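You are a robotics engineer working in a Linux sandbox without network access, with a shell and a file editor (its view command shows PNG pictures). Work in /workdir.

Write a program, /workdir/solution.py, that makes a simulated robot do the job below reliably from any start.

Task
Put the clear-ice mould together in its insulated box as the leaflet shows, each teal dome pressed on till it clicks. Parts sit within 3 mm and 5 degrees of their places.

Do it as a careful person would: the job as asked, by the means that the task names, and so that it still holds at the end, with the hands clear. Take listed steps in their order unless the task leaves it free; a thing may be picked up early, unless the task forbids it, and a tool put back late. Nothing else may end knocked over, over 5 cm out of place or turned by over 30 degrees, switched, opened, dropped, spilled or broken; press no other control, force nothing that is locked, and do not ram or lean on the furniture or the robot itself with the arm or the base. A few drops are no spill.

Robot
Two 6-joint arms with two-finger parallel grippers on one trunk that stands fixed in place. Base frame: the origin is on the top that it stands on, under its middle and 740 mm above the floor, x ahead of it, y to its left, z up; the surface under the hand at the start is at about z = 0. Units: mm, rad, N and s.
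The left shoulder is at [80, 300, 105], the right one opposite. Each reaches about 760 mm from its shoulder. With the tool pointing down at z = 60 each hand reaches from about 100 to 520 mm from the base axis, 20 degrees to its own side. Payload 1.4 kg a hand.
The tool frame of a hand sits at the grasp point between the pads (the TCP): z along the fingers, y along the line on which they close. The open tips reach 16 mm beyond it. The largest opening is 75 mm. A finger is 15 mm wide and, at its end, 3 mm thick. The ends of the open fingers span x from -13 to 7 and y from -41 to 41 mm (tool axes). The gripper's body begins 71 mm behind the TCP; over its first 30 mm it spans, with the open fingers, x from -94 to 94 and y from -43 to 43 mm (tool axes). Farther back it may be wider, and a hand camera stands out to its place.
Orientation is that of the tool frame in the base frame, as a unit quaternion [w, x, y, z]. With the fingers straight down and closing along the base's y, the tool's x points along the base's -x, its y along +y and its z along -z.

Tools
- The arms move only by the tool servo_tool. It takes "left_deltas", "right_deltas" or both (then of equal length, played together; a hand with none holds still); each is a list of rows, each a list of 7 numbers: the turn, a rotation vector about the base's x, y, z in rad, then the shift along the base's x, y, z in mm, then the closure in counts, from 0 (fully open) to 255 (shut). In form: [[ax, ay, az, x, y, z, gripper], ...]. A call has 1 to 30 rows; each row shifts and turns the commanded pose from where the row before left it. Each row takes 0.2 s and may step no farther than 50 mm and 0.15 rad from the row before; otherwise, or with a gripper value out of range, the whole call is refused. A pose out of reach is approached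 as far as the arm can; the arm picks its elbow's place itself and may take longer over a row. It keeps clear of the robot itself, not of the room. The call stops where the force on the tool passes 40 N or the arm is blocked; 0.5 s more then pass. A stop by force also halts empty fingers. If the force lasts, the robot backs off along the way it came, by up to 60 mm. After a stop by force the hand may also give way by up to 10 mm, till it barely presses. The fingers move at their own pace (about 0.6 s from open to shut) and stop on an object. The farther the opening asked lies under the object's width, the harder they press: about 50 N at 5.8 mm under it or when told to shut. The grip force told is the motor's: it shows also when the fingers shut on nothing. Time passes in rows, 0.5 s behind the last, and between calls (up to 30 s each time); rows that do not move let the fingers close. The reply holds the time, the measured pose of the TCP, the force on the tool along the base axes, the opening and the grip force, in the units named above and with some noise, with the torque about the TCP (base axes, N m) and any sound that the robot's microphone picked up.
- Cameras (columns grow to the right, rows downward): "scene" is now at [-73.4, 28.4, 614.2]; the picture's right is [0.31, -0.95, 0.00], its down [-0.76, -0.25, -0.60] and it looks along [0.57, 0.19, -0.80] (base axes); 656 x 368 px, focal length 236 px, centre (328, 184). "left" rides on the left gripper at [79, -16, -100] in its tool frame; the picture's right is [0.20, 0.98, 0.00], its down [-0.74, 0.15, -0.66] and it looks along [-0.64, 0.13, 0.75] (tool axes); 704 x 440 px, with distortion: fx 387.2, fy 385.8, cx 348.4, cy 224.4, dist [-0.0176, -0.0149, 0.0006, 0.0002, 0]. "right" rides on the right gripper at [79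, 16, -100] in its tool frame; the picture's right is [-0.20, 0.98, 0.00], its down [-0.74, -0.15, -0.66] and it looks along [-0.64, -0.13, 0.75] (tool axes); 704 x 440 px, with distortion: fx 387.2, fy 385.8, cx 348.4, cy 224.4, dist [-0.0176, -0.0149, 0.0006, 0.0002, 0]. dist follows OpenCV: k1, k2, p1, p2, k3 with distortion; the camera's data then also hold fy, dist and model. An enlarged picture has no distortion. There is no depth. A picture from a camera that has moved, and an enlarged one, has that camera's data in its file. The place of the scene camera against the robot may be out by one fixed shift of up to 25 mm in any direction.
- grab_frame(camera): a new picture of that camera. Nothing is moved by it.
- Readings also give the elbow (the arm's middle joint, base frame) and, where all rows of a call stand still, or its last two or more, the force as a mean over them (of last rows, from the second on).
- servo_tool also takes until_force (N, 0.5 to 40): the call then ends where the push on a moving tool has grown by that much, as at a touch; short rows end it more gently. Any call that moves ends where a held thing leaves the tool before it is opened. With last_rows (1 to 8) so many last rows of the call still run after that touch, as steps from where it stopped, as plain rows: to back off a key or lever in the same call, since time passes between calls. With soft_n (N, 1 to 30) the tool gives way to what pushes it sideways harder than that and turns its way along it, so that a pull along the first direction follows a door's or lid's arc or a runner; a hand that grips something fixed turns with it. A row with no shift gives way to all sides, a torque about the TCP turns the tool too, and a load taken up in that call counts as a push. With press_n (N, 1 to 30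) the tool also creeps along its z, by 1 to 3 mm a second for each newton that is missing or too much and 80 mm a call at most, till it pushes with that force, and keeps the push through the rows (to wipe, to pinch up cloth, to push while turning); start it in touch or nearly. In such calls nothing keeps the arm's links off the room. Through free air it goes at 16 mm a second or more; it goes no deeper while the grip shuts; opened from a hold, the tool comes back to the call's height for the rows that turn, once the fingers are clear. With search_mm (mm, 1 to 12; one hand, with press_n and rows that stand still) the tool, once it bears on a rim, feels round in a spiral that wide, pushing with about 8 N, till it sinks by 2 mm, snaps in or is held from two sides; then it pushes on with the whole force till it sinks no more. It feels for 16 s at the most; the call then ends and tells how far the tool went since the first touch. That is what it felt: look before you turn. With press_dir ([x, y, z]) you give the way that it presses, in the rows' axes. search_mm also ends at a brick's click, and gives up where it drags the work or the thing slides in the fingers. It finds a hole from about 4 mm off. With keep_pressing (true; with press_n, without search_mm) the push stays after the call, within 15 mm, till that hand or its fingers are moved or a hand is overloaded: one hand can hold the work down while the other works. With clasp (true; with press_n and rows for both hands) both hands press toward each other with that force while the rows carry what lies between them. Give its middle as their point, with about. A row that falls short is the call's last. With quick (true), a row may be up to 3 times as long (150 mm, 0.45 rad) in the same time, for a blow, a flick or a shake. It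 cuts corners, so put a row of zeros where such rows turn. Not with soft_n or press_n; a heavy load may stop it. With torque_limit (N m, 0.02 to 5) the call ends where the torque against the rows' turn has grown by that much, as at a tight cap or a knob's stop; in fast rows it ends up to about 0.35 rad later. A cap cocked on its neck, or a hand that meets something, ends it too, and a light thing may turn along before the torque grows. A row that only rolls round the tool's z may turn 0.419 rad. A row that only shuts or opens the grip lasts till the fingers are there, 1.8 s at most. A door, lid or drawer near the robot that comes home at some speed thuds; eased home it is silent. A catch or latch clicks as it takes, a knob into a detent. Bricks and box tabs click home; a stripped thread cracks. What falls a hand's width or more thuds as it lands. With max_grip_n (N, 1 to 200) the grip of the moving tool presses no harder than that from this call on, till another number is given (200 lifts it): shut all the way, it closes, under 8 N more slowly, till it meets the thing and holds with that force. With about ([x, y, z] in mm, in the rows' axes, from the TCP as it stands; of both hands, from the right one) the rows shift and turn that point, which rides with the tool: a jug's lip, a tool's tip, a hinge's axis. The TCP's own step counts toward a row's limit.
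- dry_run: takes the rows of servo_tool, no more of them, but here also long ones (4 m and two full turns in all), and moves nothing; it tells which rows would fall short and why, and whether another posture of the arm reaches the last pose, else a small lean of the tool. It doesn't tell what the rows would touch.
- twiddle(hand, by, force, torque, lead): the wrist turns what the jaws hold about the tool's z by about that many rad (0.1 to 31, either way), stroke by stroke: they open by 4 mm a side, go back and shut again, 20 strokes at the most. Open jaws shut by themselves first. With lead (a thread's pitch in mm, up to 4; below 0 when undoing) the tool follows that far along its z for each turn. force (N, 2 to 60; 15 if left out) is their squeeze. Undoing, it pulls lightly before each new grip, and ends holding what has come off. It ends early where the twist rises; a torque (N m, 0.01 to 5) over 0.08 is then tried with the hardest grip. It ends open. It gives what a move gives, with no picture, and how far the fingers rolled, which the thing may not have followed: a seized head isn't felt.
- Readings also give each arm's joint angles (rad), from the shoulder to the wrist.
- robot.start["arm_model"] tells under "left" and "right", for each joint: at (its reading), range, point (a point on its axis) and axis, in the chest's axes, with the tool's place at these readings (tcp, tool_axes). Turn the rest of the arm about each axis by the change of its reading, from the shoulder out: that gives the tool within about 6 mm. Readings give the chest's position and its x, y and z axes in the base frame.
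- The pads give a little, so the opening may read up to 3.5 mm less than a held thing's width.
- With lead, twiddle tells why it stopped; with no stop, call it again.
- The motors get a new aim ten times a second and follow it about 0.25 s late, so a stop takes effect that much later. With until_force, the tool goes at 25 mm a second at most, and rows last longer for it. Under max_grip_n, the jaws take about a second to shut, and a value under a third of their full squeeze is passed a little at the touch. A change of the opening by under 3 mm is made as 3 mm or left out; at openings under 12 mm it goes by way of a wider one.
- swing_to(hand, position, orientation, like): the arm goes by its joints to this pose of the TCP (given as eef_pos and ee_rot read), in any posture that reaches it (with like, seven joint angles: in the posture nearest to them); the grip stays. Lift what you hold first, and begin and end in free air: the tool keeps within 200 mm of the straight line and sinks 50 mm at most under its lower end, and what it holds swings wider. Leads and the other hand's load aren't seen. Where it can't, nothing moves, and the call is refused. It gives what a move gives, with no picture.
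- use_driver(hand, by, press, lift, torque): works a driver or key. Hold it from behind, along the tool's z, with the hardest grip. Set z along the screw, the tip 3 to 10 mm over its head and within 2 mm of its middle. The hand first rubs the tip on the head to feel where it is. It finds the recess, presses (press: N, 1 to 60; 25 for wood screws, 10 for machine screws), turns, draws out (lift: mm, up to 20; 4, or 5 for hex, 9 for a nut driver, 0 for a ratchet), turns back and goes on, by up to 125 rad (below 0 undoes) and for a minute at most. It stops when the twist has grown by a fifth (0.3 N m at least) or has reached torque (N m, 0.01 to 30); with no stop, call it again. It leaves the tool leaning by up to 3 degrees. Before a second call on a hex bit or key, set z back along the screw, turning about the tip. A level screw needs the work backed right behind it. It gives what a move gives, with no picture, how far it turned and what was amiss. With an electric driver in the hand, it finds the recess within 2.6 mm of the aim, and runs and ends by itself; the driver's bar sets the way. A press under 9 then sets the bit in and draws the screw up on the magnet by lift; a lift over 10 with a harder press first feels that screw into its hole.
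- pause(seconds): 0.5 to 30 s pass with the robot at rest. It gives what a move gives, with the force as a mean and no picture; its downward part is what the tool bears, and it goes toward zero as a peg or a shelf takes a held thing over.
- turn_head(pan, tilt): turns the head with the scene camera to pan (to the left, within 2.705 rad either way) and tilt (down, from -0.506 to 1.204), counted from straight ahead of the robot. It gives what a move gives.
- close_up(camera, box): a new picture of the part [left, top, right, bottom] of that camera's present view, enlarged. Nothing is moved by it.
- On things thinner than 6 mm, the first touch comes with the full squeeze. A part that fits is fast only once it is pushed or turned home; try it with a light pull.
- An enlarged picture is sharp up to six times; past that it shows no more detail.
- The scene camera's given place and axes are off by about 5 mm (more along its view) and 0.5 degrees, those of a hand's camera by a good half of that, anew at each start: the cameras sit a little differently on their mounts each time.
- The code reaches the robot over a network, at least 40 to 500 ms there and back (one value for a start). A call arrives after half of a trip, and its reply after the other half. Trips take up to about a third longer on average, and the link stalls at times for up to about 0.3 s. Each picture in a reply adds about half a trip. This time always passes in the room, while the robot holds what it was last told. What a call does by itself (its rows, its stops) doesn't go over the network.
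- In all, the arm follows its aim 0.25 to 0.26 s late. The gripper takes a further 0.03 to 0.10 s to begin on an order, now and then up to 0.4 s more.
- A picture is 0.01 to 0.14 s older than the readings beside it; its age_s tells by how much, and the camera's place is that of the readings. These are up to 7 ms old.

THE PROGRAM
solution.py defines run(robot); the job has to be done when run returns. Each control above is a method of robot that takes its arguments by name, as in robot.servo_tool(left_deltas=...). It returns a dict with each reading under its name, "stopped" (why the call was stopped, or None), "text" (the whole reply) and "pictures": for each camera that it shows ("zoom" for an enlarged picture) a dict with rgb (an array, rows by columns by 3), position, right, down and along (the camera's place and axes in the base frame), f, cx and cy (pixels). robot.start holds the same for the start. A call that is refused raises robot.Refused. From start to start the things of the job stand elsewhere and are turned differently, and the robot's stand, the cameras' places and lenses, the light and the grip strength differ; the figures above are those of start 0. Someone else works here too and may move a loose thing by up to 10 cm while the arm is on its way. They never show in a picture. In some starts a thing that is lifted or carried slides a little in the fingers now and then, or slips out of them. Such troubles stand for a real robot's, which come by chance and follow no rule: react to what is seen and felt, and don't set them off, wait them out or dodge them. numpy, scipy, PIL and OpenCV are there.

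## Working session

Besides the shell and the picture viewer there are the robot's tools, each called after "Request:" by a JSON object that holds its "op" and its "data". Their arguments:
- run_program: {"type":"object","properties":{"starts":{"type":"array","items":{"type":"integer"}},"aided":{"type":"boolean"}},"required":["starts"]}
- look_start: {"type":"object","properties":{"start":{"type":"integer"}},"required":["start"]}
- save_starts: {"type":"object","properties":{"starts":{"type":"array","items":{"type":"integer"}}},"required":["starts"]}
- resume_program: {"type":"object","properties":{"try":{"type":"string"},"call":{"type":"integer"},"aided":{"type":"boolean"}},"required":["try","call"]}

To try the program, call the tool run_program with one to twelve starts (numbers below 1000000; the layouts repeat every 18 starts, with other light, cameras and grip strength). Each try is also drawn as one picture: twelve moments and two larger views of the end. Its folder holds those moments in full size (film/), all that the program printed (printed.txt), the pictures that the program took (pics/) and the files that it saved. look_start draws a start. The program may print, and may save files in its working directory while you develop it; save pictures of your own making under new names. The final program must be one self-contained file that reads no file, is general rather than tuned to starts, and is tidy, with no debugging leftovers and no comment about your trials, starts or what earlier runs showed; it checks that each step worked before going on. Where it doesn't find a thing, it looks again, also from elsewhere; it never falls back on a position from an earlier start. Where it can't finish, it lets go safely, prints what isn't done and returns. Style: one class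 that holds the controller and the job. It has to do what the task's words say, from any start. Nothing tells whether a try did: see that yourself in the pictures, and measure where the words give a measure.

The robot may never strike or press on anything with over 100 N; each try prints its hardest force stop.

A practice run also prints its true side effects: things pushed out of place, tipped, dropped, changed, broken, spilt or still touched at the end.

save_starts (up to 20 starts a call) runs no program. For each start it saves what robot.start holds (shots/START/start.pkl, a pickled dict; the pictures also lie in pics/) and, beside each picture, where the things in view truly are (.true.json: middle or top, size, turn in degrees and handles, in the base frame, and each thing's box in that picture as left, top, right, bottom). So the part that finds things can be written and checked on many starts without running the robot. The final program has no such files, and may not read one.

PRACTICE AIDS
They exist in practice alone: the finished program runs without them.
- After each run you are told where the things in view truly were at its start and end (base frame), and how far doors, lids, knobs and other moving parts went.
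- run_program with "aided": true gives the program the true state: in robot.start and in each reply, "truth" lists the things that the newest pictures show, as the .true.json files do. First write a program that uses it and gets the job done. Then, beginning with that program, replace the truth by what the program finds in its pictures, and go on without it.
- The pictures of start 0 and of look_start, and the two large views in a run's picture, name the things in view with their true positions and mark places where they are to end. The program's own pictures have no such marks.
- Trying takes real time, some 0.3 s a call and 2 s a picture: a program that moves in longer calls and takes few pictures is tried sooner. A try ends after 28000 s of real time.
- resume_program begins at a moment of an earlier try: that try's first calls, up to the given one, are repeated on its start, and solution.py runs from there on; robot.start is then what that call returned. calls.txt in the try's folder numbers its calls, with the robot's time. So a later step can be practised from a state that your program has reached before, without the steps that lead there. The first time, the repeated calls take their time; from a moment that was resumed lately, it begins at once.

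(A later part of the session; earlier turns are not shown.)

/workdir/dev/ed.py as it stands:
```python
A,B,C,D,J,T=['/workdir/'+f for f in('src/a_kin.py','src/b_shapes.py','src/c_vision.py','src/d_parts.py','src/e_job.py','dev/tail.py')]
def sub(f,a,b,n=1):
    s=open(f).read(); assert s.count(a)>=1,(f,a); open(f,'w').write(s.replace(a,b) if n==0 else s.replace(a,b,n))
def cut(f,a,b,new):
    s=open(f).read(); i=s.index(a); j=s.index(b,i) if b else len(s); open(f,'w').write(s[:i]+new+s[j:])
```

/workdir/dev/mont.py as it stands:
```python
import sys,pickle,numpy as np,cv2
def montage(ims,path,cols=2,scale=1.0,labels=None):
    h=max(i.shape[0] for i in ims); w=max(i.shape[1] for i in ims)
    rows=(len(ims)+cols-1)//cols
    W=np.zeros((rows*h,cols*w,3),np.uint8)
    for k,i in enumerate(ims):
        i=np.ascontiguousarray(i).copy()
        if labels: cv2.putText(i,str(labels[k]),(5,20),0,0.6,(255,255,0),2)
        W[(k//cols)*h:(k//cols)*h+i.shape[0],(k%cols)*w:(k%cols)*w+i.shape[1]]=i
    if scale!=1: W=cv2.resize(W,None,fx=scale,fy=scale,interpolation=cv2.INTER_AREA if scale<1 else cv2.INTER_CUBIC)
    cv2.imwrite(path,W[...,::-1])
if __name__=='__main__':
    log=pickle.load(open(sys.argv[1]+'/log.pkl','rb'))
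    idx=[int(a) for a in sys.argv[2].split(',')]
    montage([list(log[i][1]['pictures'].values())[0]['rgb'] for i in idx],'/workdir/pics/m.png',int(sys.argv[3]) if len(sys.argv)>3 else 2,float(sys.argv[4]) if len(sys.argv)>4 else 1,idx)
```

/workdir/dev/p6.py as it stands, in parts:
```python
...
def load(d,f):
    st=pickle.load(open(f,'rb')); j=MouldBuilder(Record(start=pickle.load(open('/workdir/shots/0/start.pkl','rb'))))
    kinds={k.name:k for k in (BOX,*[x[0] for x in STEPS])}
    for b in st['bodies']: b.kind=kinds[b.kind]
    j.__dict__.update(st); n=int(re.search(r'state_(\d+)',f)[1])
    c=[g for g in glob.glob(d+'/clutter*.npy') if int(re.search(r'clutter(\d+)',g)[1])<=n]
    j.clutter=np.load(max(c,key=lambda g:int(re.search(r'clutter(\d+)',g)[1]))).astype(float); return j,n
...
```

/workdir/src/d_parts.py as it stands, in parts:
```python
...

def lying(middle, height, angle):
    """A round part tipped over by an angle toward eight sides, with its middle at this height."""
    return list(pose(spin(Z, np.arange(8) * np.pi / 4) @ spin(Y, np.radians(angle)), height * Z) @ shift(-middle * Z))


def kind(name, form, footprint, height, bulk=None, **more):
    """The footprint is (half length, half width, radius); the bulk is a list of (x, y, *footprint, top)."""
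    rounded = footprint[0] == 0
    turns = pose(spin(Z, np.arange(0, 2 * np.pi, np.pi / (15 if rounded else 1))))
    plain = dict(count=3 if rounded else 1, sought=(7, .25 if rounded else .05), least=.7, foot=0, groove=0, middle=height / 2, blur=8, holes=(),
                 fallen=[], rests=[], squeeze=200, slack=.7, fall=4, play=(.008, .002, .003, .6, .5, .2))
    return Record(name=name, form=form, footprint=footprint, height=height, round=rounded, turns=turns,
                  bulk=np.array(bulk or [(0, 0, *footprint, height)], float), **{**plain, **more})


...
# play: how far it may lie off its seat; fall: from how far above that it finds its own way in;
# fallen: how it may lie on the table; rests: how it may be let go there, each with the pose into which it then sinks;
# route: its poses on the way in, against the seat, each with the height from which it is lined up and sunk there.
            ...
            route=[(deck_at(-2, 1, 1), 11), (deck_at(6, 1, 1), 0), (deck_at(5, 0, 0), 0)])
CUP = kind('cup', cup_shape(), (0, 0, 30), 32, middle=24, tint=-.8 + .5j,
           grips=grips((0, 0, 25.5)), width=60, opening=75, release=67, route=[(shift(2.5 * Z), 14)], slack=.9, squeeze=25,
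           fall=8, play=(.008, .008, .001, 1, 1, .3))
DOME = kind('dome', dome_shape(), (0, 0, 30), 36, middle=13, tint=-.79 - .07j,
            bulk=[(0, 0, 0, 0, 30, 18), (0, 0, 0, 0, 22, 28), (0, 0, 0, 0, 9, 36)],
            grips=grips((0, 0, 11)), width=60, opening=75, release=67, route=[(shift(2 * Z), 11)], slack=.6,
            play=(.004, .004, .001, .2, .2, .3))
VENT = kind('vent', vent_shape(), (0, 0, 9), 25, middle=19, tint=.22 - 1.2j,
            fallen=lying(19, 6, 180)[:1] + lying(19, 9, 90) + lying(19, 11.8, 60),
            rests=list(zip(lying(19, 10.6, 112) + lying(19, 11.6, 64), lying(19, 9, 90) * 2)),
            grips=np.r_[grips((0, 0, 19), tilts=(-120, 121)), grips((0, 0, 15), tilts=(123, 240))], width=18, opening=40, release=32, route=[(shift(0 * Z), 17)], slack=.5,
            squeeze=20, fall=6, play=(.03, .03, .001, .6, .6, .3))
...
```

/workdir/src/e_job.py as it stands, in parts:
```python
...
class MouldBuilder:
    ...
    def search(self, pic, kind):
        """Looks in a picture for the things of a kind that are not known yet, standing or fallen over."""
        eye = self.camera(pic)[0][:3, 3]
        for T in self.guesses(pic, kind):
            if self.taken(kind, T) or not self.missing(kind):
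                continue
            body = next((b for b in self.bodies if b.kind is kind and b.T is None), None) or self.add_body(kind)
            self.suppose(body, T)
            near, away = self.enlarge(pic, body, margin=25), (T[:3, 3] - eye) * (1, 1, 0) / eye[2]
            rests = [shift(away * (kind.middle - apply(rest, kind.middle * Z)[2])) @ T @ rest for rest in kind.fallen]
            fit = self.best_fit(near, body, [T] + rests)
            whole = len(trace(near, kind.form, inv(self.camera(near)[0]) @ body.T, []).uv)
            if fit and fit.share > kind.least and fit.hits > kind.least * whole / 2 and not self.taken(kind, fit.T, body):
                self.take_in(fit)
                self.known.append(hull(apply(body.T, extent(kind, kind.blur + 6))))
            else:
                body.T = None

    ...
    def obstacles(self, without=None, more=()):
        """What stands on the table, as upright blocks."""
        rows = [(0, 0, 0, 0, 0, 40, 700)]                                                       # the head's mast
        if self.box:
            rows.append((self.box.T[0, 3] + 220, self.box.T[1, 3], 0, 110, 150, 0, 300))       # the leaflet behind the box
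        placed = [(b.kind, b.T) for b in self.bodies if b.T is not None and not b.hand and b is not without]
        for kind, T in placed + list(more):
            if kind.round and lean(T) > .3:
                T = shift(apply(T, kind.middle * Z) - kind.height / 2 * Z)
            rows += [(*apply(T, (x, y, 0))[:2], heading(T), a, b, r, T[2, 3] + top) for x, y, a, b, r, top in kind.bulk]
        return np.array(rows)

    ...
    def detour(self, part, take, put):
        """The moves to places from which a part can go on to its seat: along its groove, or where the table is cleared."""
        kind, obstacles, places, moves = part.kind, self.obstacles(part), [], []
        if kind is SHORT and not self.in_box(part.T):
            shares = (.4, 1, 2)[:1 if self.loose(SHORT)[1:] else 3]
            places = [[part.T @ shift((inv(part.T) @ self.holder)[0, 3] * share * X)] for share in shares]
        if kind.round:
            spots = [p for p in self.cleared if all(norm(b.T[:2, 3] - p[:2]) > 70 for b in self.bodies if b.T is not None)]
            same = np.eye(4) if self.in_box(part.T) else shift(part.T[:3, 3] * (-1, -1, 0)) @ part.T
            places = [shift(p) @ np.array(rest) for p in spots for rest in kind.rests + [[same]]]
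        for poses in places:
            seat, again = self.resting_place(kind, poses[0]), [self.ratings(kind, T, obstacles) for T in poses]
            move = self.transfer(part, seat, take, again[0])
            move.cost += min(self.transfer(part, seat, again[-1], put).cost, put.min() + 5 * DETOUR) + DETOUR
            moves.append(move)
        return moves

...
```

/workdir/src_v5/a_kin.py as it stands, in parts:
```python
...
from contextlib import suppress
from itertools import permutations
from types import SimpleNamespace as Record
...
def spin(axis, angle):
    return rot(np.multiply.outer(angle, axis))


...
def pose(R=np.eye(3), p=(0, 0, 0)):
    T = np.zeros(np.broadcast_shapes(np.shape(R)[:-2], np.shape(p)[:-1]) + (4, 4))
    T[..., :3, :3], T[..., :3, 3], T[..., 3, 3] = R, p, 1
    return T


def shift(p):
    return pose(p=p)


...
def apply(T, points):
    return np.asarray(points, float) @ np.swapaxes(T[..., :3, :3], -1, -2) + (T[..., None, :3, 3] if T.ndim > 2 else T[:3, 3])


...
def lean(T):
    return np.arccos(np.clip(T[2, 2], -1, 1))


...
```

```bash
cd /workdir; cat src/b_shapes.py; cat dev/lib.py dev/p6.py dev/t7.py
```

```text
# ---------------------------------------------------------------- shapes
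# An edge is a point, its tangent and the normals of the two faces that meet there. A solid is a set of half-spaces.
# The tone tells whether a shape is stronger (1) or weaker (-1) in its colour than what lies behind it, or either (0).

def line(a, b, n1, n2, step=3.):
    d = np.subtract(b, a, dtype=float)
    n = max(1, int(norm(d) / step + .537))
    edges = np.tile([a, unit(d), unit(n1), unit(n2)], (n, 1, 1))
    edges[:, 0] += np.outer((np.arange(n) + .5) / n, d)
    return edges


def circle(n):
    return spin(Z, (np.arange(n) + .3) * 2 * np.pi / n) @ X


def ring(centre, r, n1, n2):
    out = circle(int(24 + r // 10 * 16))
    return np.stack([centre + r * out, np.cross(Z, out), unit(n1[0] * out + n1[1] * Z), unit(n2[0] * out + n2[1] * Z)], 1)


def prism(profile, axes, low, high, step=3.):
    """The edges of a counter-clockwise profile in the first two axes, drawn out along the third."""
    basis = np.eye(3)[list(axes)]
    d = np.roll(profile, -1, 0) - profile
    normals, p, w = np.c_[d[:, 1], -d[:, 0]] @ basis[:2], profile @ basis[:2], basis[2]
    edges = []
    for i in range(len(p)):
        edges += [line(p[i] + h * w, p[(i + 1) % len(p)] + h * w, normals[i], n, step) for h, n in ((low, -w), (high, w))]
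        if d[i - 1, 0] * d[i, 1] > d[i - 1, 1] * d[i, 0]:
            edges.append(line(p[i] + low * w, p[i] + high * w, normals[i - 1], normals[i], step))
    return np.concatenate(edges)


def hull(points):
    planes = ConvexHull(points).equations
    return planes[np.unique(planes.round(4), axis=0, return_index=True)[1]]


def corners(xs, ys, zs):
    return np.array([(x, y, z) for x in xs for y in ys for z in zs], float)


def block(xs, ys, zs):
    return hull(corners(xs, ys, zs))


def drum(*profile):
    return hull(np.concatenate([(r - .15) * circle(20) + z * Z for r, z in profile]))


def shape(colour, tone, edges, solids, lathe=np.zeros((0, 4))):
    tones = np.concatenate([np.full(len(e), t) for e, t in zip(edges, np.broadcast_to(tone, len(edges)))])
    return Record(colour=colour, tones=tones, edges=np.concatenate(edges), solids=solids, lathe=lathe)


def turned_shape(colour, profile, solids):
    """A body of revolution, from its (radius, height) profile, which runs up the outside."""
    p = np.array(profile, float)
    d = np.diff(p, axis=0)
    normals = unit(np.c_[d[:, 1], -d[:, 0]])
    rings = [ring(p[i, 1] * Z, p[i, 0], normals[i - 1], normals[i])
             for i in range(1, len(d)) if d[i - 1, 0] * d[i, 1] > d[i - 1, 1] * d[i, 0]]
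    lathe = [(*(p[i] + t * d[i]), *normals[i]) for i in range(len(d)) if normals[i, 0] > .1
             for t in np.arange(.8, norm(d[i]), 1.5) / norm(d[i])]
    return shape(colour, 1, rings, solids, np.array(lathe))


def box_shape(with_foot, length=135.54, width=67.57, height=77.1, bevel=4.4, wall=17.74, rib=3.27, depth=7.73, top=70.6):
    """The edges at the foot help to find the box, but its shadow makes them too vague for fine work."""
    rim, solids, guides = [], [], []
    for u, v, a, b in ((X, Y, length, width), (-X, Y, length, width), (Y, X, width, length), (-Y, X, width, length)):
        for inset, z, *normals in [(0, height - bevel, u, u + Z), (bevel, height, Z, u + Z)] + [(1.1, 0, u, -Z)] * with_foot:
            rim.append(line(u * (a - inset) - v * (b - inset) + z * Z, u * (a - inset) + v * (b - inset) + z * Z, *normals, 4))
        section = ((a - 1.1 * with_foot, 1.1 * with_foot, 0), (a, 0, height - bevel), (a - bevel, bevel, height), (a - wall + bevel, bevel, height),
                   (a - wall + .8, 0, height - bevel), (a - wall + .8, 1.1, 0))
        solids.append(hull([u * p + k * v * (b - q) + z * Z for k in (-1, 1) for p, q, z in section]))
    for i, j, _ in corners((-1, 1), (-1, 1), (0,)):
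        rim.append(line((i * length, j * width, 8), (i * length, j * width, height - bevel - 2), i * X, j * Y, 4))
    section = np.array([(2.5, 15), (2.5 + rib, 15), (2.5 + rib, top), (1.44 + rib, top), (2.5, top - 3.9)])
    for end, row, k in corners((-1, 1), (-31, 31), (-1, 1)):
        ends = sorted((end * (length - wall - depth), end * (length - wall)))
        profile = (section * (k, 1) + (row, 0))[::int(k)]
        edges = prism(profile, (1, 2, 0), *ends, 2)
        guides.append(edges[edges[:, 0, 2] > 23])
        solids.append(hull([(x, *p) for p in profile for x in ends]))
    return shape('light', [-1] * len(rim) + [1] * len(guides), rim + guides, solids)


def baffle_shape(colour, tone, length, pitch, slotted_top, gap=2.55, bevel=1.4, mouth=1.5, depth=28.8):
    slot = [(gap + mouth, 56), (gap, 56 - mouth), (gap, 56 - depth)]
    slot += [(-x, z) for x, z in slot[::-1]]
    end = [(length - bevel, 0), (length, bevel), (length, 56 - bevel), (length - bevel, 56)]
    profile = np.array(end + [(c + x, z) for c in (pitch, -pitch) for x, z in slot] + [(-x, z) for x, z in end[::-1]])
    spans = ((-length, -pitch - gap), (gap - pitch, pitch - gap), (pitch + gap, length))
    solids = [block((a + .2, b - .2), (-2, 2), (1, 55)) for a, b in spans]
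    solids.append(block((-length, length), (-2, 2), (1, 56 - depth) if slotted_top else (depth, 55)))
    if not slotted_top:
        profile = (profile * (1, -1) + (0, 56))[::-1]
    return shape(colour, tone, [prism(profile, (0, 2, 1), -2, 2, 2.5)], solids)


def deck_shape(length=117., width=48.85, pitch=78.08, r=27.6, tab=15.5, inner=41.42, outer=45.57, top=26.):
    plate = prism(np.array([(-length, -width), (length, -width), (length, width), (-length, width)]), (0, 1, 2), 0, 6)
    holes = [ring(k * pitch * X + 6 * Z, r, (0, 1), (-1, 0)) for k in (-1, 0, 1)]
    sides = ((inner, outer), (-outer, -inner))
    tabs = [prism(np.array([(-tab, a), (tab, a), (tab, b), (-tab, b)]), (0, 1, 2), 6, top, 2) for a, b in sides]
    return shape('light', 0, [e[e[:, 0, 2] > 5.9] for e in (plate, *holes)] + [e[e[:, 0, 2] > 7] for e in tabs],
                 [block((-tab, tab), side, (6, top)) for side in sides] + [block((-length, length), (-width, width), (0, 6))])


def cup_shape():
    bowl = [(15.6, 0), (21.45, 4), (26, 10), (30, 18.8), (30, 28)]
    return turned_shape('blue', [(0, 0), *bowl, (25.66, 28), (25.66, 32), (24.1, 32), (23, 24)], [drum(*bowl), drum((25.66, 28), (25.66, 32))])


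def dome_shape():
    cap = [(29.9, 0), (29.9, 11), (27.7, 16), (23.9, 21), (18.3, 26), (9, 29.5)]
    return turned_shape('teal', [(0, 0), *cap, (9, 36), (5.15, 36), (4.8, 33)], [drum(*cap), drum((9, 29.5), (9, 36))])


def vent_shape():
    stem = [(2.6, 0), (3.7, 1.8), (3.7, 10.9)]
    return turned_shape('yellow', [(1.65, 3), (1.65, 0), *stem, (9, 10.9), (9, 25), (7.54, 25), (7.54, 16)], [drum((9, 10.9), (9, 25)), drum(*stem)])


FINGER_INNER = np.array([[4.93, 0, 15.69], [-5.49, 0, 15.6], [-18.05, 0, 1.42], [-46.85, 0, -39.28]])
FINGER_OUTER = np.array([[5.72, 2.59, 16.03], [5.85, 7.45, -11.62], [6.17, 12.2, -23.67], [6., 24.77, -53.23]])


def finger(gap, k, points):
    return (points + gap / 2 * Y) * (1, k, 1)


def finger_shape(gap):
    edges = []
    for k in (-1, 1):
        inner, outer = finger(gap, k, FINGER_INNER), finger(gap, k, FINGER_OUTER)
        edges += [line(.88 * a + .12 * b, .12 * a + .88 * b, -k * Y, np.cross(Y, b - a), norm(b - a) / 13) for a, b in zip(inner, inner[1:])]
        edges += [line(.85 * a + .15 * b, .15 * a + .85 * b, X, (-.6, k, 0), norm(b - a) / 14) for a, b in zip(outer, outer[1:])]
    return shape('light', -1, edges, [])


def gripper_solids(gap):
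    """What hides things of the gripper, a little on the large side, in the tool's frame."""
    tip = np.r_[FINGER_INNER[:3], FINGER_OUTER[:2], [[5.8, 0, -11.6], [-6, 3, 16], [-25, 6, -8]]]
    root = np.r_[FINGER_INNER[2:], FINGER_OUTER[1:], [[6, 0, -11.6], [6, 0, -64], [8, 34, -64], [-50, 20, -42], [-80, 0, -64], [-80, 30, -64]]]
    grow = corners((-.8, .8), (-.5, .8), (-.8, .8))
    solids = [hull(finger(gap, k, (points[:, None] + grow).reshape(-1, 3))) for k in (-1, 1) for points in (tip, root)]
    return solids + [block((-90, 10), (-48, 48), (-105, -60))]


def moved(T, solids):
    back = inv(T)
    return [planes @ back for planes in solids]


def hidden(points, eye, solids):
    out = np.zeros(len(points), bool)
    for planes in solids:
        a, b = points @ planes[:, :3].T + planes[:, 3], planes[:, :3] @ eye + planes[:, 3]
        with np.errstate(all='ignore'):
            t = a / (a - b)
        enter, leave = np.where((a > 0) & (b <= 0), t, 0).max(1), np.where((a <= 0) & (b > 0), t, 1).min(1)
        out |= (enter < leave) & ~((a > 0) & (b > 0)).any(1)
    return out


def outline(form, eye, up):
    """The silhouette of a shape, and the creases round its bright top faces, as seen from the eye.
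    The inner edges of a round body, which lie in front of the body itself, are marked, as they are often faint."""
    P, D, N1, N2 = form.edges.transpose(1, 0, 2)
    view = unit(eye - P)
    f1, f2 = (N1 * view).sum(1), (N2 * view).sum(1)
    crease = (f1 > 0) & (f2 > 0)
    first = np.where(crease, N1 @ up > N2 @ up, f1 > 0)[:, None]
    face, other = np.where(first, N1, N2), np.where(first, N2, N1)
    inward = np.cross(face, D)
    inward *= -np.sign((inward * other).sum(1))[:, None]
    top = face @ up > .6
    seen = np.where(crease, (form.tones >= 0) & top & ((face - other) @ up > .6) & ((face * view).sum(1) > .08),
                    np.maximum(f1, f2) > .03)
    tone = np.where(crease | top & (form.tones == 0), 1, form.tones)

    r, z, nr, nz = np.tile(form.lathe, (2, 1)).T
    cosine = (nr * r - nz * (eye[2] - z)) / (nr * norm(eye[:2]) + 1e-9)
    a = np.arctan2(eye[1], eye[0]) + np.repeat([1, -1], len(form.lathe)) * np.arccos(np.clip(cosine, -1, 1))
    Q, N = np.c_[r * np.cos(a), r * np.sin(a), z], np.c_[nr * np.cos(a), nr * np.sin(a), nz]
    seen = np.r_[seen, np.abs(cosine) < .98]
    beside, inner = np.r_[P + .3 * (N1 + N2), Q + .6 * N], np.zeros(len(seen), bool)
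    seen[seen] = ~hidden(beside[seen], eye, form.solids)
    if len(Q):
        inner[seen] = hidden(3 * beside[seen] - 2 * eye, eye, form.solids)
    return Record(points=np.r_[P, Q], along=np.r_[D, unit(np.cross(N, eye - Q))], inward=np.r_[inward, -N], seen=seen, inner=inner,
                  crease=np.r_[crease, np.zeros(len(Q), bool)], tone=np.r_[tone, np.ones(len(Q))])
import sys,pickle,time,inspect,json,glob,os
for _f in sorted(glob.glob('/workdir/src/[a-z]_*.py')): exec(compile(open(_f).read(),_f,'exec'),globals())
from mont import montage
np.set_printoptions(precision=2,suppress=True,linewidth=180)
def draw(pic,traces,scale=1):
    im=cv2.resize(pic.rgb,None,fx=scale,fy=scale,interpolation=cv2.INTER_CUBIC)
    for t in traces:
        for p,h in zip(t.uv,getattr(t,'hit',np.zeros(len(t.uv),bool))):
            cv2.circle(im,tuple(np.round((p+.5)*scale-.5).astype(int).tolist()),1,(0,255,0) if h else (255,0,0),-1 if scale>1 else 1)
    return im
def defaults(fn): return {k:float(v.default) for k,v in inspect.signature(fn).parameters.items() if v.default is not inspect._empty}
def bundle(obs,poses,build,par,free,iters=(5,4,3,2.5,2.5),pri=(.03,10)):
    """obs: (pic,key,cover) ; poses[key]: world in camera; build(par)->[(shape,T)]"""
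    keys=sorted(poses); n=len(free)
    for reach in iters:
        base=build(par); pert=[build({**par,k:par[k]+1e-3}) for k in free]
        H=np.diag(np.r_[np.full(n,.25),np.tile([pri[0]**-2]*3+[pri[1]**-2]*3,len(keys))]); g=np.zeros(len(H)); out=[]
        for pic,key,cover in obs:
            W=poses[key]; trs=[]
            for j,(sh,T) in enumerate(base):
                t=trace(pic,sh,W@T,list(cover)+[e for jj,(s2,T2) in enumerate(base) if jj!=j for e in moved(W@T2,s2.solids)])
                if not len(t.uv): continue
                gain=max(1,np.sqrt(pic.f[0]/400)); find_edges(pic,t,reach*gain); trs.append(t)
                e,w,Jc=misfit(pic,t,W@T,.25*reach*gain*(reach>3)); Jc=Jc@adjoint(inv(W@T)); Js=np.zeros((len(e),n))
                for a,b in enumerate(pert):
                    s2,T2=b[j]; P2=outline(s2,inv(W@T)[:3,3]).points
                    if len(P2)==len(sh.edges)+2*len(sh.lathe): Js[:,a]=((project(pic,apply(W@T2,P2[t.index]))-t.uv)*t.normal).sum(1)/1e-3
                ix=np.r_[np.arange(n),n+6*keys.index(key)+np.arange(6)]; Jm=np.c_[Js,Jc]
                H[np.ix_(ix,ix)]+=Jm.T@(w[:,None]*Jm); g[ix]+=Jm.T@(w*e)
            out.append(trs)
        d=-np.linalg.solve(H,g)
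        for a,k in enumerate(free): par[k]+=d[a]
        for a,k in enumerate(keys): poses[k]=twist(d[n+6*a:n+6*a+6])@poses[k]
    sd=np.sqrt(np.diag(np.linalg.inv(H)))
    print(' '.join(f'{k}={par[k]:.2f}({sd[a]:.2f})' for a,k in enumerate(free)),'hit',np.array([np.concatenate([t.hit for t in o]).mean() for o in out if o]))
    return out
def restore(run,k,idx=None,start=0):
    d=glob.glob('/workdir/runs/%s*'%run)[0]; f=sorted(glob.glob(d+'/s%03d_%s.pkl'%(k,'*' if idx is None else idx)))[0]
    st,pic,i=pickle.load(open(f,'rb')); j=MouldBuilder(Record(start=pickle.load(open(f'/workdir/shots/{start}/start.pkl','rb'))))
    kinds={k.name:k for k in (BOX,*[x[0] for x in STEPS])}
    for b in st['bodies']: b.kind=kinds[b.kind]
    j.__dict__.update(st); pic.rgb=cv2.imread(d+'/p%03d.png'%k)[...,::-1].copy(); pic.planes={}
    return j,pic,j.bodies[i]
from lib import *
import re
def load(d,f):
    st=pickle.load(open(f,'rb')); j=MouldBuilder(Record(start=pickle.load(open('/workdir/shots/0/start.pkl','rb'))))
    kinds={k.name:k for k in (BOX,*[x[0] for x in STEPS])}
    for b in st['bodies']: b.kind=kinds[b.kind]
    j.__dict__.update(st); n=int(re.search(r'state_(\d+)',f)[1])
    c=[g for g in glob.glob(d+'/clutter*.npy') if int(re.search(r'clutter(\d+)',g)[1])<=n]
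    j.clutter=np.load(max(c,key=lambda g:int(re.search(r'clutter(\d+)',g)[1]))).astype(float); return j,n
if __name__=='__main__':
  for run in sys.argv[1:]:
    d=glob.glob('/workdir/runs/%s'%run)[0]; log=open(d+'/log.txt').read()
    for f in sorted(glob.glob(d+'/state_*.pkl'),key=lambda f:int(re.search(r'state_(\d+)',f)[1])):
        j,n=load(d,f); kind,seats=j.empty_seats()[0]
        if not kind.round: continue
        old=re.search(r'\[%d \d+\] PLAN (\w+) (\w+) tilt (\S+) .* cost (\S+) \((\S+) (\S+)'%n,log)
        try: p=j.plan(kind,seats)
        except RuntimeError as e: print(run,n,e); continue
        new=(p.hand,'%.0f'%np.degrees(np.arccos(-(p.part.T@p.hold)[2,2])),'%.1f'%p.cost,'%.1f'%p.part.T[0,3],'%.1f'%p.part.T[1,3])
        if old.groups()[1:3]!=new[:2] or abs(float(old[4])-p.cost)>.5: print(run,n,*old.groups(),'=>',*new,'' if p.seat.final else 'detour',flush=True)
from lib import *
def go(run,k):
    j,pic,b=restore(run,k); kind=b.kind; T=b.T.copy(); eye=j.camera(pic)[0][:3,3]
    if kind.fallen:
        m=apply(T,kind.middle*Z); T=shift((eye+(m-eye)*(eye[2]-kind.middle)/(eye[2]-m[2]))*(1,1,0))
    away=(T[:3,3]-eye)*(1,1,0)/eye[2]; t=time.time()
    f=j.best_fit(pic,b,[T]+[shift(away*(kind.middle-apply(r,kind.middle*Z)[2]))@T@r for r in kind.fallen])
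    print(run,k,kind.name,f and ('%.2f %d'%(f.share,f.hits),f.T[:3,3],'%.0f'%np.degrees(lean(f.T)),'%.0f'%np.degrees(np.arctan2(f.T[1,2],f.T[0,2]))),'%.1fs'%(time.time()-t))
for a in sys.argv[1:]:
    r,ks=a.split(':')
    for k in ks.split(','): go(r,int(k))
```

```bash
cd /workdir; cat src/c_vision.py
```

```text
# ---------------------------------------------------------------- pictures

COLOURS = {'light': (.33, .34, .33), 'teal': (-1, .6, .4), 'blue': (-1, 0, 1), 'yellow': (-.3, 1.2, -1.2), 'orange': (1.3, -1.6, 0)}


def picture(camera, data):
    axes = ortho(np.array([data['right'], data['down'], data['along']], float).T)
    return Record(camera=camera, rgb=data['rgb'], size=np.array(data['rgb'].shape[1::-1]), told=pose(axes, data['position']),
                  f=np.array([data['f'], data.get('fy', data['f'])]), centre=np.array([data['cx'], data['cy']]) - .5,
                  dist=np.array(data.get('dist', np.zeros(5))), planes={})


def plane(pic, colour):
    if colour not in pic.planes:
        pic.planes[colour] = cv2.GaussianBlur(pic.rgb.astype(np.float32) @ np.float32(COLOURS[colour]), (0, 0), .7)
    return pic.planes[colour]


def project(pic, points):
    x, y = np.moveaxis(points[..., :2] / np.maximum(points[..., 2:], 1), -1, 0)
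    k1, k2, p1, p2, _ = pic.dist
    r2 = np.minimum(x * x + y * y, 2)
    gain = 1 + k1 * r2 + k2 * r2 * r2
    bent = np.stack([x * gain + 2 * p1 * x * y + p2 * (r2 + 2 * x * x), y * gain + p1 * (r2 + 2 * y * y) + 2 * p2 * x * y], -1)
    return bent * pic.f + pic.centre


def in_view(pic, points, border=3):
    uv = project(pic, points)
    return (points[..., 2] > 20) & (uv > border).all(-1) & (uv < pic.size - 1 - border).all(-1)


def sample(image, uv):
    uv = uv.astype(np.float32)
    return cv2.remap(image, uv[..., 0], uv[..., 1], cv2.INTER_LINEAR, borderMode=cv2.BORDER_REPLICATE)


def trace(pic, form, T, cover):
    """The visible outline of a shape whose pose in the camera is T, thinned out evenly in the picture."""
    o = outline(form, inv(T)[:3, 3], pic.told[2, :3] @ T[:3, :3])
    C = apply(T, o.points)
    uv = project(pic, C)
    step = project(pic, apply(T, o.points + .2 * o.along)) - uv
    normal = unit(np.c_[step[:, 1], -step[:, 0]])
    normal *= -np.sign((normal * (project(pic, apply(T, o.points + .2 * o.inward)) - uv)).sum(1))[:, None]
    seen = o.seen & in_view(pic, C) & (norm(step) * C[:, 2] > .03 * pic.f[0])
    seen[seen] = ~hidden(C[seen], np.zeros(3), cover)
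    i = np.flatnonzero(seen)
    i = i[np.sort(np.unique(np.c_[uv[i] // 3, np.round(normal[i] * 1.2)], axis=0, return_index=True)[1])]
    return Record(index=i, points=o.points[i], uv=uv[i], normal=normal[i], tone=o.tone[i], weight=np.where(o.inner[i], .35, 1),
                  colour=np.where(o.crease[i], 'light', form.colour), sigma=np.hypot(.45, .12 * pic.f[0] / C[i, 2]))


def find_edges(pic, t, reach):
    """Adds to a trace the three best edges across each of its points."""
    offsets = np.arange(-reach - 1, reach + 1.01, .5)
    slope = np.zeros((len(t.uv), len(offsets)), np.float32)
    for colour in set(t.colour):
        k = t.colour == colour
        normal = t.normal[k, None]
        for side, way, _ in corners((-1.2, 0, 1.2), (-1, 1), (0,)):
            at = t.uv[k, None] + side * normal[..., ::-1] * (-1, 1) + (offsets + .6 * way)[:, None] * normal
            slope[k] -= way / 3.6 * sample(plane(pic, colour), at)
    slope = np.where(t.tone[:, None] == 0, np.abs(slope), slope * t.tone[:, None])
    a, b, c = slope[:, :-2], slope[:, 1:-1], slope[:, 2:]
    peak = np.where((b >= a) & (b > c) & (b > 1.6), b, 0)
    peak[peak < .2 * peak.max(1, keepdims=True)] = 0
    best = np.argsort(-peak, 1)[:, :3]
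    t.strength, skew, curve = (np.take_along_axis(m, best, 1) for m in (peak, a - c, a - 2 * b + c))
    t.found = offsets[1:-1][best] + .25 * skew / np.minimum(curve, -1e-6) * (t.strength > 0)


def misfit(pic, t, T, soft):
    """How far each point lies from its edge (px), its weight, and the derivative by a twist of the shape."""
    C = apply(T, t.points)
    error = ((project(pic, C) - t.uv) * t.normal).sum(1)[:, None] - t.found
    scale = np.hypot(soft, 2 * t.sigma)
    best = (np.sqrt(t.strength) / (1 + (error / scale[:, None]) ** 2)).argmax(1)[:, None]
    error, strength = (np.take_along_axis(m, best, 1)[:, 0] for m in (error, t.strength))
    weight = np.minimum(strength / 5, 1) / (1 + (1.6 * error / scale) ** 2) ** 2 / (t.sigma ** 2 + soft ** 2 / 4)
    t.hit = (strength > 0) & (np.abs(error) < 2.2 * t.sigma)
    m = t.normal * pic.f / C[:, 2:]
    G = np.c_[m, -(m * C[:, :2]).sum(1) / C[:, 2]] @ T[:3, :3]
    return error, weight, np.c_[np.cross(t.points, G), G]


def point_motion(pic, T, points, root):
    """How the points move in the picture with each of the twists in root."""
    uv = project(pic, apply(T, points))
    return np.stack([project(pic, apply(T @ twist(.01 * x), points)) - uv for x in root.T], -1) / .01


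def coarse_guesses(pic, t, motion, count):
    """The best of many trial poses, laid out along the ways in which the outline is least certain."""
    across = (motion * t.normal[..., None]).sum(1)
    _, spread, ways = np.linalg.svd(motion.reshape(-1, 6) / np.sqrt(len(across)), full_matrices=False)
    cell = max(2., spread[0] / 7, (spread[:3].prod() / 60) ** (1 / 3), (spread[:4].prod() / 40) ** (1 / 4))
    grids = [np.arange(-n, n + 1) * cell / s for s in spread[:4] for n in [int(3.3 * s / cell)]]
    trials = np.stack(np.meshgrid(*grids), -1).reshape(-1, 4)
    trials = trials[norm(trials) < 3.4] @ ways[:4]
    keep = np.arange(0, len(across), len(across) // 140 + 1)
    score = np.zeros(len(trials))
    for colour in set(t.colour[keep]):
        k = keep[t.colour[keep] == colour]
        image = cv2.GaussianBlur(plane(pic, colour), (0, 0), .45 * cell)
        slopes = np.dstack([cv2.Sobel(image, -1, 1, 0), cv2.Sobel(image, -1, 0, 1)]) * cell / 16
        for i in range(0, len(trials), 2000):
            at = t.uv[k, None] + np.einsum('pij,tj->pti', motion[k], trials[i:i + 2000])
            g = sample(slopes, at)
            size = norm(g)
            agree = -(g * t.normal[k, None]).sum(-1) / (size + 1e-6)
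            agree = np.where(t.tone[k, None] == 0, np.abs(agree), np.maximum(agree * t.tone[k, None], 0))
            score[i:i + 2000] += (agree ** 6 * size / (size + 4) * ((at > 0) & (at < pic.size)).all(-1)).sum(0)
    score *= 1 - .012 * norm(trials) ** 2
    guesses = []
    for _ in range(count):
        guesses.append(trials[score.argmax()])
        score[norm((trials - guesses[-1]) @ ways.T * spread) < 2.5 * cell] = 0
    return guesses, cell


def fit_outline(pic, form, T, covariance, cover):
    """Fits the pose T of a shape in the camera to the picture. The prior is the covariance of a twist of the shape.

    Returns the share of the outline that was found and, if any was, the twist and the information on it in units of the prior's root.
    """
    root = np.linalg.cholesky(covariance)
    t = trace(pic, form, T, cover)
    fits = [Record(share=0, hits=0, points=len(t.uv), u=np.zeros(6))]
    if len(t.uv) < 12:
        return fits[0]
    motion = point_motion(pic, T, t.points, root)
    doubt = np.sqrt((motion ** 2).sum() / len(t.uv))
    gain = max(1, np.sqrt(pic.f[0] / 400))
    guesses, first = [np.zeros(6)], 3 * doubt + 3
    if doubt > 2.5:
        guesses, cell = coarse_guesses(pic, t, motion, 3)
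        first = 2.5 * cell + 2
    for u in guesses:
        for reach in [r for r in (first, first / 2) if r > 5 * gain] + [4 * gain, 2.5 * gain]:
            t = trace(pic, form, T @ twist(root @ u), cover)
            if len(t.uv) < 12:
                break
            find_edges(pic, t, reach)
            for soft in reach * np.array([.6, .45, .3, .2, .1]) * (reach > 3 * gain):
                error, weight, J = misfit(pic, t, T @ twist(root @ u), soft)
                J, weight = J @ root, weight * min(.3, 50 / len(weight))
                information = np.eye(6) + J.T @ (weight[:, None] * J)
                u = u - np.linalg.solve(information, u + J.T @ (weight * error))
        if len(t.uv) >= 12 and t.hit.sum() >= 16 and u @ u < 30:
            fits.append(Record(share=np.average(t.hit, weights=t.weight), hits=t.hit.sum(), points=len(t.uv), u=u,
                               information=information - np.eye(6), root=root, trace=t))
    return max(fits, key=lambda fit: fit.hits * fit.share * (1 - .015 * fit.u @ fit.u))


def tints(pic):
    """Each pixel's log brightness and its tint, log(red / green) + i log(blue / green), both against the grey table's."""
    logs = np.log(pic.rgb.astype(np.float32) + 8)
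    chroma = logs[..., 0] - logs[..., 1] + 1j * (logs[..., 2] - logs[..., 1])
    grey = (np.abs(chroma) < .15) & (pic.rgb[..., 1] > 70)
    grey.flat[0] = True
    return logs[..., 1] - np.median(logs[..., 1][grey]), chroma - chroma[grey].mean()


def likeness(pic, tint):
    """How much each pixel has of a tint. The tint 0 is white."""
    light, chroma = tints(pic)
    if tint == 0:
        return np.clip((light - .15) / .25, 0, 1) * np.exp(-(np.abs(chroma) / .2) ** 2)
    ratio = chroma / tint
    return np.clip(np.minimum(ratio.real / .3 - 1, 5.5 - ratio.real / .4), 0, 1) * np.exp(-(ratio.imag * abs(tint) / .13) ** 2)


CELL = 10.
VOXELS = np.stack(np.meshgrid(np.arange(-100, 860, CELL), np.arange(-760, 860, CELL), np.arange(5, 150, CELL), indexing='ij'), -1)


def not_table(pic):
    """Marks the pixels that are darker, paler or more coloured than the table round them."""
    light, chroma = tints(pic)
    grey = (np.abs(chroma) < .15) & (np.abs(light) < .45)
    around = cv2.medianBlur(np.uint8(200 * light * grey + 128), 71) / 200 - .64
    return cv2.dilate(np.float32((light < -.55) | (light > np.minimum(around + .18, .3)) | (np.abs(chroma) > .25)), np.ones((2, 2)))


def carve(views):
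    """The voxels that may be filled. A view is a picture, the camera's pose and the solids that are known to hide things."""
    voxels = VOXELS.reshape(len(VOXELS), -1, 3)
    points = [apply(inv(camera), voxels) for _, camera, _ in views]
    seen = np.array([in_view(pic, p) for (pic, _, _), p in zip(views, points)])
    other = np.array([sample(not_table(pic), project(pic, p)) > .4 for (pic, _, _), p in zip(views, points)])
    doubtful = (seen & other).any(0)
    for shown, (_, camera, solids) in zip(seen, views):
        shown[doubtful] &= ~hidden(voxels[doubtful], camera[:3, 3], solids)
    return (seen.any(0) & (other | ~seen).all(0)).reshape(VOXELS.shape[:3])


def distance_field(filled):
    """The distance from the things that stand in the filled voxels. From above a flat thing can't be told from a tall
    one that hides as much of the table, so they are taken to be about half as tall as they might be."""
    heights = np.cumprod(filled, 2).sum(2)
    heights = np.minimum(heights, .45 * ndimage.maximum_filter(heights, 9))
    solid = np.arange(30) + .5 < heights[..., None]
    solid[0, 0, 0] = True
    return CELL * (ndimage.distance_transform_edt(~solid) - ndimage.distance_transform_edt(solid) + solid - .5)


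def outside(xy, a, b, r):
    """The distance from a rectangle with the half sizes a and b, grown by r."""
    dx, dy = np.abs(xy[..., 0]) - a, np.abs(xy[..., 1]) - b
    return np.hypot(np.maximum(dx, 0), np.maximum(dy, 0)) + np.minimum(np.maximum(dx, dy), 0) - r


def clearance(points, blocks):
    """The distance from the nearest of some upright blocks: rows of x, y, yaw, half length, half width, radius and top."""
    clear = np.full(points.shape[:-1], np.inf)
    for x, y, yaw, a, b, r, top in blocks:
        aside, above = outside((points[..., :2] - (x, y)) @ spin(Z, yaw)[:2, :2], a, b, r), points[..., 2] - top
        clear = np.minimum(clear, np.hypot(np.maximum(aside, 0), np.maximum(above, 0)) + np.minimum(np.maximum(aside, above), 0))
    return clear


def blobs(pic, camera, kind, count):
    """The likeliest poses of things of a kind, from their colour and size in a plan view. Their y points toward the robot."""
    cell = 3.
    grid = np.stack(np.meshgrid(np.arange(-60, 780, cell), np.arange(-640, 840, cell), [kind.foot + kind.middle]), -1)[:, :, 0]
    points = apply(inv(camera), grid)
    plan = sample(likeness(pic, kind.tint).astype(np.float32), project(pic, points)) * in_view(pic, points)
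    a, b, r = kind.footprint
    n = int((np.hypot(a, b) + r + kind.blur + 12) / cell)
    patch = np.stack(np.meshgrid(*[np.arange(-n, n + 1) * cell] * 2), -1)
    yaws = np.arange(0, np.pi, np.pi / 30) if a else [0.]
    scores = []
    for yaw in yaws:
        local = patch @ spin(Z, yaw)[:2, :2]
        d = outside(local, a, b, r)
        hole = np.any([norm(local - (x, 0)) < 25 for x in kind.holes] + [np.zeros(d.shape, bool)], 0)
        inner, outer = (d < 1.5) & ~hole, (d > kind.blur) & (d < kind.blur + 12) | hole
        scores.append(cv2.filter2D(plan, -1, np.float32(inner / inner.sum() - outer / outer.sum()), borderType=cv2.BORDER_CONSTANT))
    score, turn = np.max(scores, 0), np.argmax(scores, 0)
    found = []
    while len(found) < count and score.max() > .15:
        i = np.unravel_index(score.argmax(), score.shape)
        R = spin(Z, yaws[turn[i]])
        found.append(pose(R @ spin(Z, np.pi * (R[:, 1] @ grid[i] > 0)), (*grid[i][:2], kind.foot)))
        score[norm(grid - grid[i]) < .8 * a + 1.5 * r + 10] = 0
    return found
```

```bash
cd /workdir/dev; cat m2.py; python3 - <<'P'
import pickle,glob,numpy as np
for d in sorted(glob.glob('/workdir/runs/022_*')):
    o=pickle.load(open(d+'/drops.pkl','rb'))
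    print(d[-8:], [(n,k[:4],r) for n,k,r,_,_ in o if k in('cup','dome')])
    last=o[-1][4]
print(last if not isinstance(last,list) else last[:3])
P
python3 m2.py 022 cup dome
```

```text
import sys,glob,cv2,re
from mont import montage
fs=sorted(f for p in sys.argv[2:] for f in glob.glob('/workdir/runs/%s*/d*_%s_*.png'%(sys.argv[1],p)))
ims=[cv2.imread(f)[:,110:546,::-1] for f in fs]
montage(ims,'/workdir/pics/m.png',5 if len(fs)<21 else 8,.72 if len(fs)<21 else .45,[re.search(r'start(\d+)',f)[1]+' '+f.split('/')[-1][:-4] for f in fs])
2_start0 [(2, 'cup', 6), (3, 'dome', 2), (4, 'cup', 5), (5, 'dome', -1)]
2_start1 [(2, 'cup', 3), (3, 'dome', 3), (4, 'cup', 4), (5, 'dome', -1)]
_start10 [(2, 'cup', 5), (3, 'dome', 1), (4, 'cup', 4)]
_start11 [(2, 'cup', 6), (3, 'dome', 6), (4, 'cup', 6), (5, 'dome', 5)]
2_start2 [(2, 'cup', 2), (3, 'dome', 3), (4, 'cup', 4), (5, 'dome', 6)]
2_start3 [(2, 'cup', 5), (4, 'cup', 1), (5, 'dome', 4)]
2_start4 [(2, 'cup', 2), (3, 'dome', 3), (4, 'cup', 1), (5, 'dome', 3)]
2_start5 [(2, 'cup', -1), (3, 'dome', 4), (4, 'cup', 2), (5, 'dome', 1)]
2_start6 [(2, 'cup', 3), (3, 'dome', 3), (4, 'cup', 4), (5, 'dome', -1)]
2_start8 [(2, 'cup', -1), (3, 'dome', 2), (4, 'cup', 6), (5, 'dome', 6)]
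[{'name': 'long baffle', 'centre': [365.0, 365.0, 34.0], 'size': [234.0, 4.0, 56.0], 'yaw': 178.0, 'tilt': 3, 'foot_top_z': [6.0, 62.0]}, {'name': 'short baffle', 'centre': [297.0, 292.0, 34.0], 'size': [98.0, 4.0, 56.0], 'yaw': 178.0, 'tilt': 6, 'foot_top_z': [6.0, 62.0]}, {'name': 'long baffle', 'centre': [391.0, 333.0, 22.0], 'size': [234.0, 4.0, 56.0], 'yaw': 178.0, 'tilt': 90, 'foot_top_z': [20.0, 24.0]}]
```

View /workdir/pics/m.png

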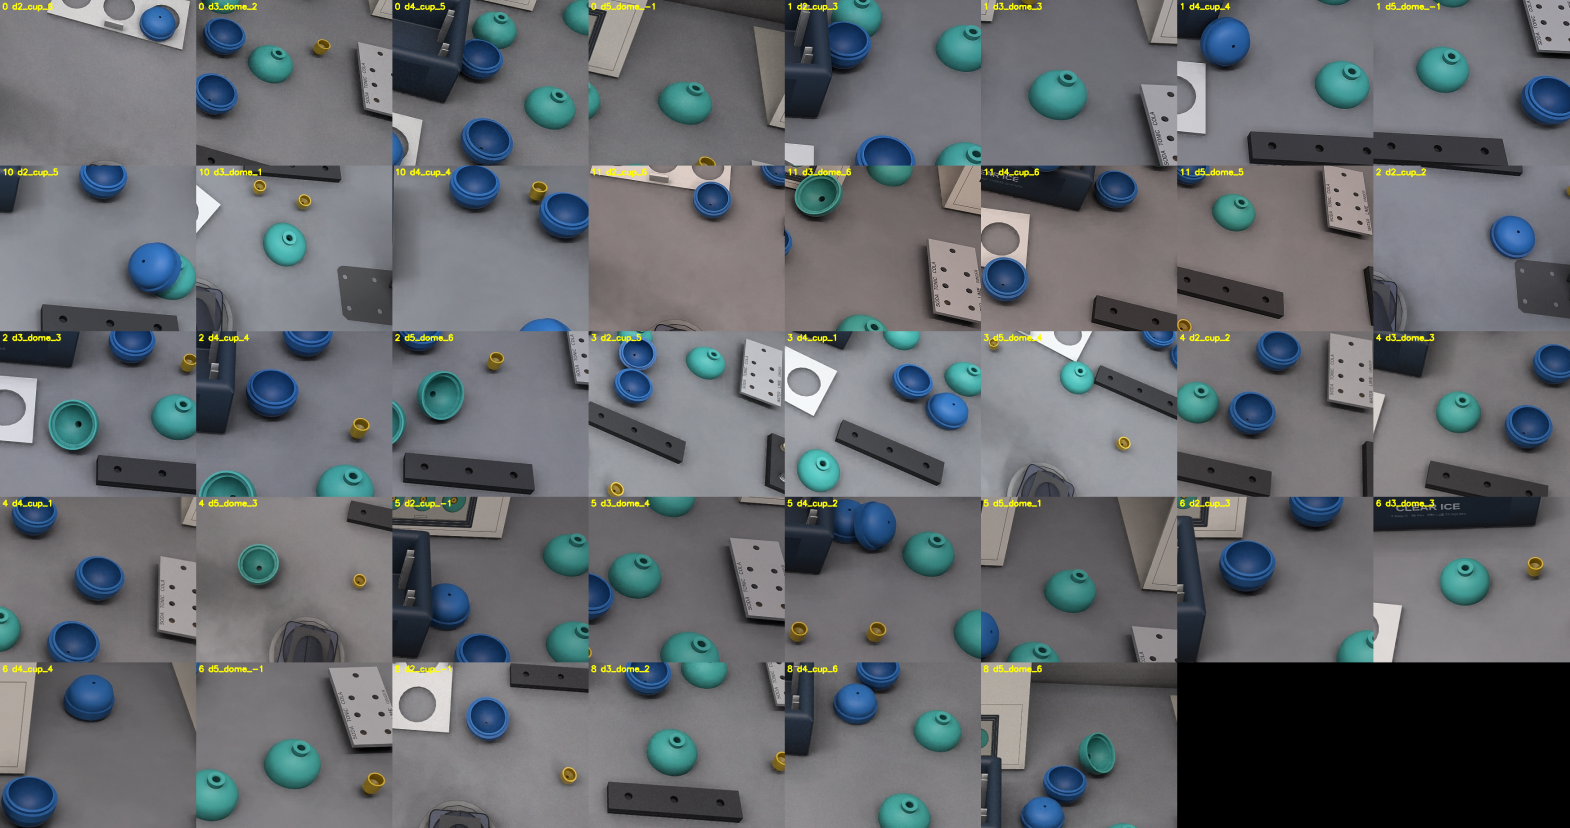

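```bash
cd /workdir; cp -r src src_v6; cd dev; python3 - <<'P'
from ed import *
cut(D,'def lying(','def kind(','''def lying(kind, angle):
    """A round part on the table with its middle over the origin, tipped over by so many degrees toward eight sides."""
    T = pose(spin(Z, np.arange(8 if angle % 180 else 1) * np.pi / 4) @ spin(Y, np.radians(angle))) @ shift(-kind.middle * Z)
    return list(shift(-heights(kind, T[0]).min() * Z) @ T)


def heights(kind, T):
    return apply(T, kind.form.edges[:, 0])[:, 2]


''')
sub(D,"fallen=[], rests=[],","fallen=(), rests=(),")
sub(D,"# fallen: how it may lie on the table; rests: how it may be let go there, each with the pose into which it then sinks;",
 "# fallen: the angles at which it may lie on the table; rests: those at which it may be let go there, each with the one to which it then sinks;")
sub(D,"""middle=24, tint=-.8 + .5j,
           grips=grips((0, 0, 25.5)), width=60, opening=75, release=67, route=[(shift(2.5 * Z), 14)], slack=.9, squeeze=25,
           fall=8,""","""middle=24, tint=-.8 + .5j, fallen=[180], rests=[(84, 0), (95, 0)],
           grips=np.r_[grips((0, 0, 25.5)), grips((0, 0, 21.5), tilts=(129, 232))], width=60, opening=75, release=67,
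           route=[(shift(2.5 * Z), 14)], slack=.9, squeeze=25, fall=8,""")
sub(D,"""middle=13, tint=-.79 - .07j,""","""middle=13, tint=-.79 - .07j, fallen=[138], rests=[(40, 0), (52, 0)],""")
sub(D,"""            grips=grips((0, 0, 11)), width=60, opening=75, release=67, route=[(shift(2 * Z), 11)], slack=.6,
            play=""","""            grips=np.r_[grips((0, 0, 11)), grips((0, 0, 6), tilts=(84, 277))], width=60, opening=75, release=67,
            route=[(shift(2 * Z), 11)], slack=.6, play=""")
cut(D,"tint=.22 - 1.2j,","            grips=np.r_[grips((0, 0, 19)","tint=.22 - 1.2j, fallen=[180, 90, 60], rests=[(112, 90), (64, 90)],\n")
sub(J,"""            rests = [shift(away * (kind.middle - apply(rest, kind.middle * Z)[2])) @ T @ rest for rest in kind.fallen]
""","""            rests = [shift(away * (kind.middle - apply(rest, kind.middle * Z)[2])) @ T @ rest for angle in kind.fallen for rest in lying(kind, angle)]
""")
sub(J,"""                T = shift(apply(T, kind.middle * Z) - kind.height / 2 * Z)
            rows += [""","""                rows.append((*apply(T, kind.middle * Z)[:2], 0, *kind.footprint, heights(kind, T).max()))
            else:
                rows += [""")
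sub(J,"""            places = [shift(p) @ np.array(rest) for p in spots for rest in kind.rests + [[same]]]
""","""            rests = [pair for a, b in kind.rests if lean(part.T) > .3 for pair in zip(lying(kind, a), cycle(lying(kind, b)))]
            places = [shift(p) @ np.array(rest) for p in spots for rest in rests + [[same]]]
""")
sub(A,"import permutations","import cycle, permutations")
P
ls ../runs/022_start1 | grep -v '^[ops][0-9]' ; ls ../runs/022_start1/pics | tail -5; cat ../runs/022_start1/pics/$(ls ../runs/022_start1/pics | grep zoom.json | tail -1); grep -n "DROP" ../runs/022_start1/log.txt; tail -3 ../runs/022_start1/calls.txt | cut -c1-200
```

```text
calls.txt
clutter31.npy
clutter6.npy
d0_long_2.png
d1_shor_4.png
d2_cup_3.png
d3_dome_3.png
d4_cup_4.png
d5_dome_-1.png
d6_deck_5.png
drops.pkl
film
film.png
log.txt
pics
printed.txt
solution.py
state_101.pkl
state_114.pkl
state_31.pkl
state_46.pkl
state_59.pkl
state_72.pkl
state_88.pkl
147_left.png
149_left.json
149_left.png
162_zoom.json
162_zoom.png
{"position": [-80.8, 5.1, 602.5], "right": [0.064, -0.9979, 0.0], "down": [-0.8726, -0.056, -0.4852], "along": [0.4842, 0.0311, -0.8744], "f": 1047.0, "cx": 264.0, "cy": 236.0, "age_s": 0.095}131:[42 101] NOTE DROP 2 (432.9 251.4 246.7|-4.5 -24.1 2.7)
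145:[55 130] NOTE DROP 4 (441.4 97.5 169.8|6.1 7.5 -176.9)
159:[68 162] NOTE DROP 3 (462.9 -111.0 159.2|3.9 -8.7 -2.1)
176:[84 197] NOTE DROP 3 (465.5 -286.2 268.3|-0.2 -26.3 6.0)
190:[97 230] NOTE DROP 4 (378.6 -102.0 146.2|3.8 -6.3 29.9)
203:[110 260] NOTE DROP -1 (328.9 -279.1 68.9|0.0 0.1 -0.6)
218:[125 294] NOTE DROP 5 (458.4 1.4 149.9|-9.2 5.2 90.2)
127 297.7 s swing_to
128 304.6 s servo_tool
129 305.0 s close_up
```

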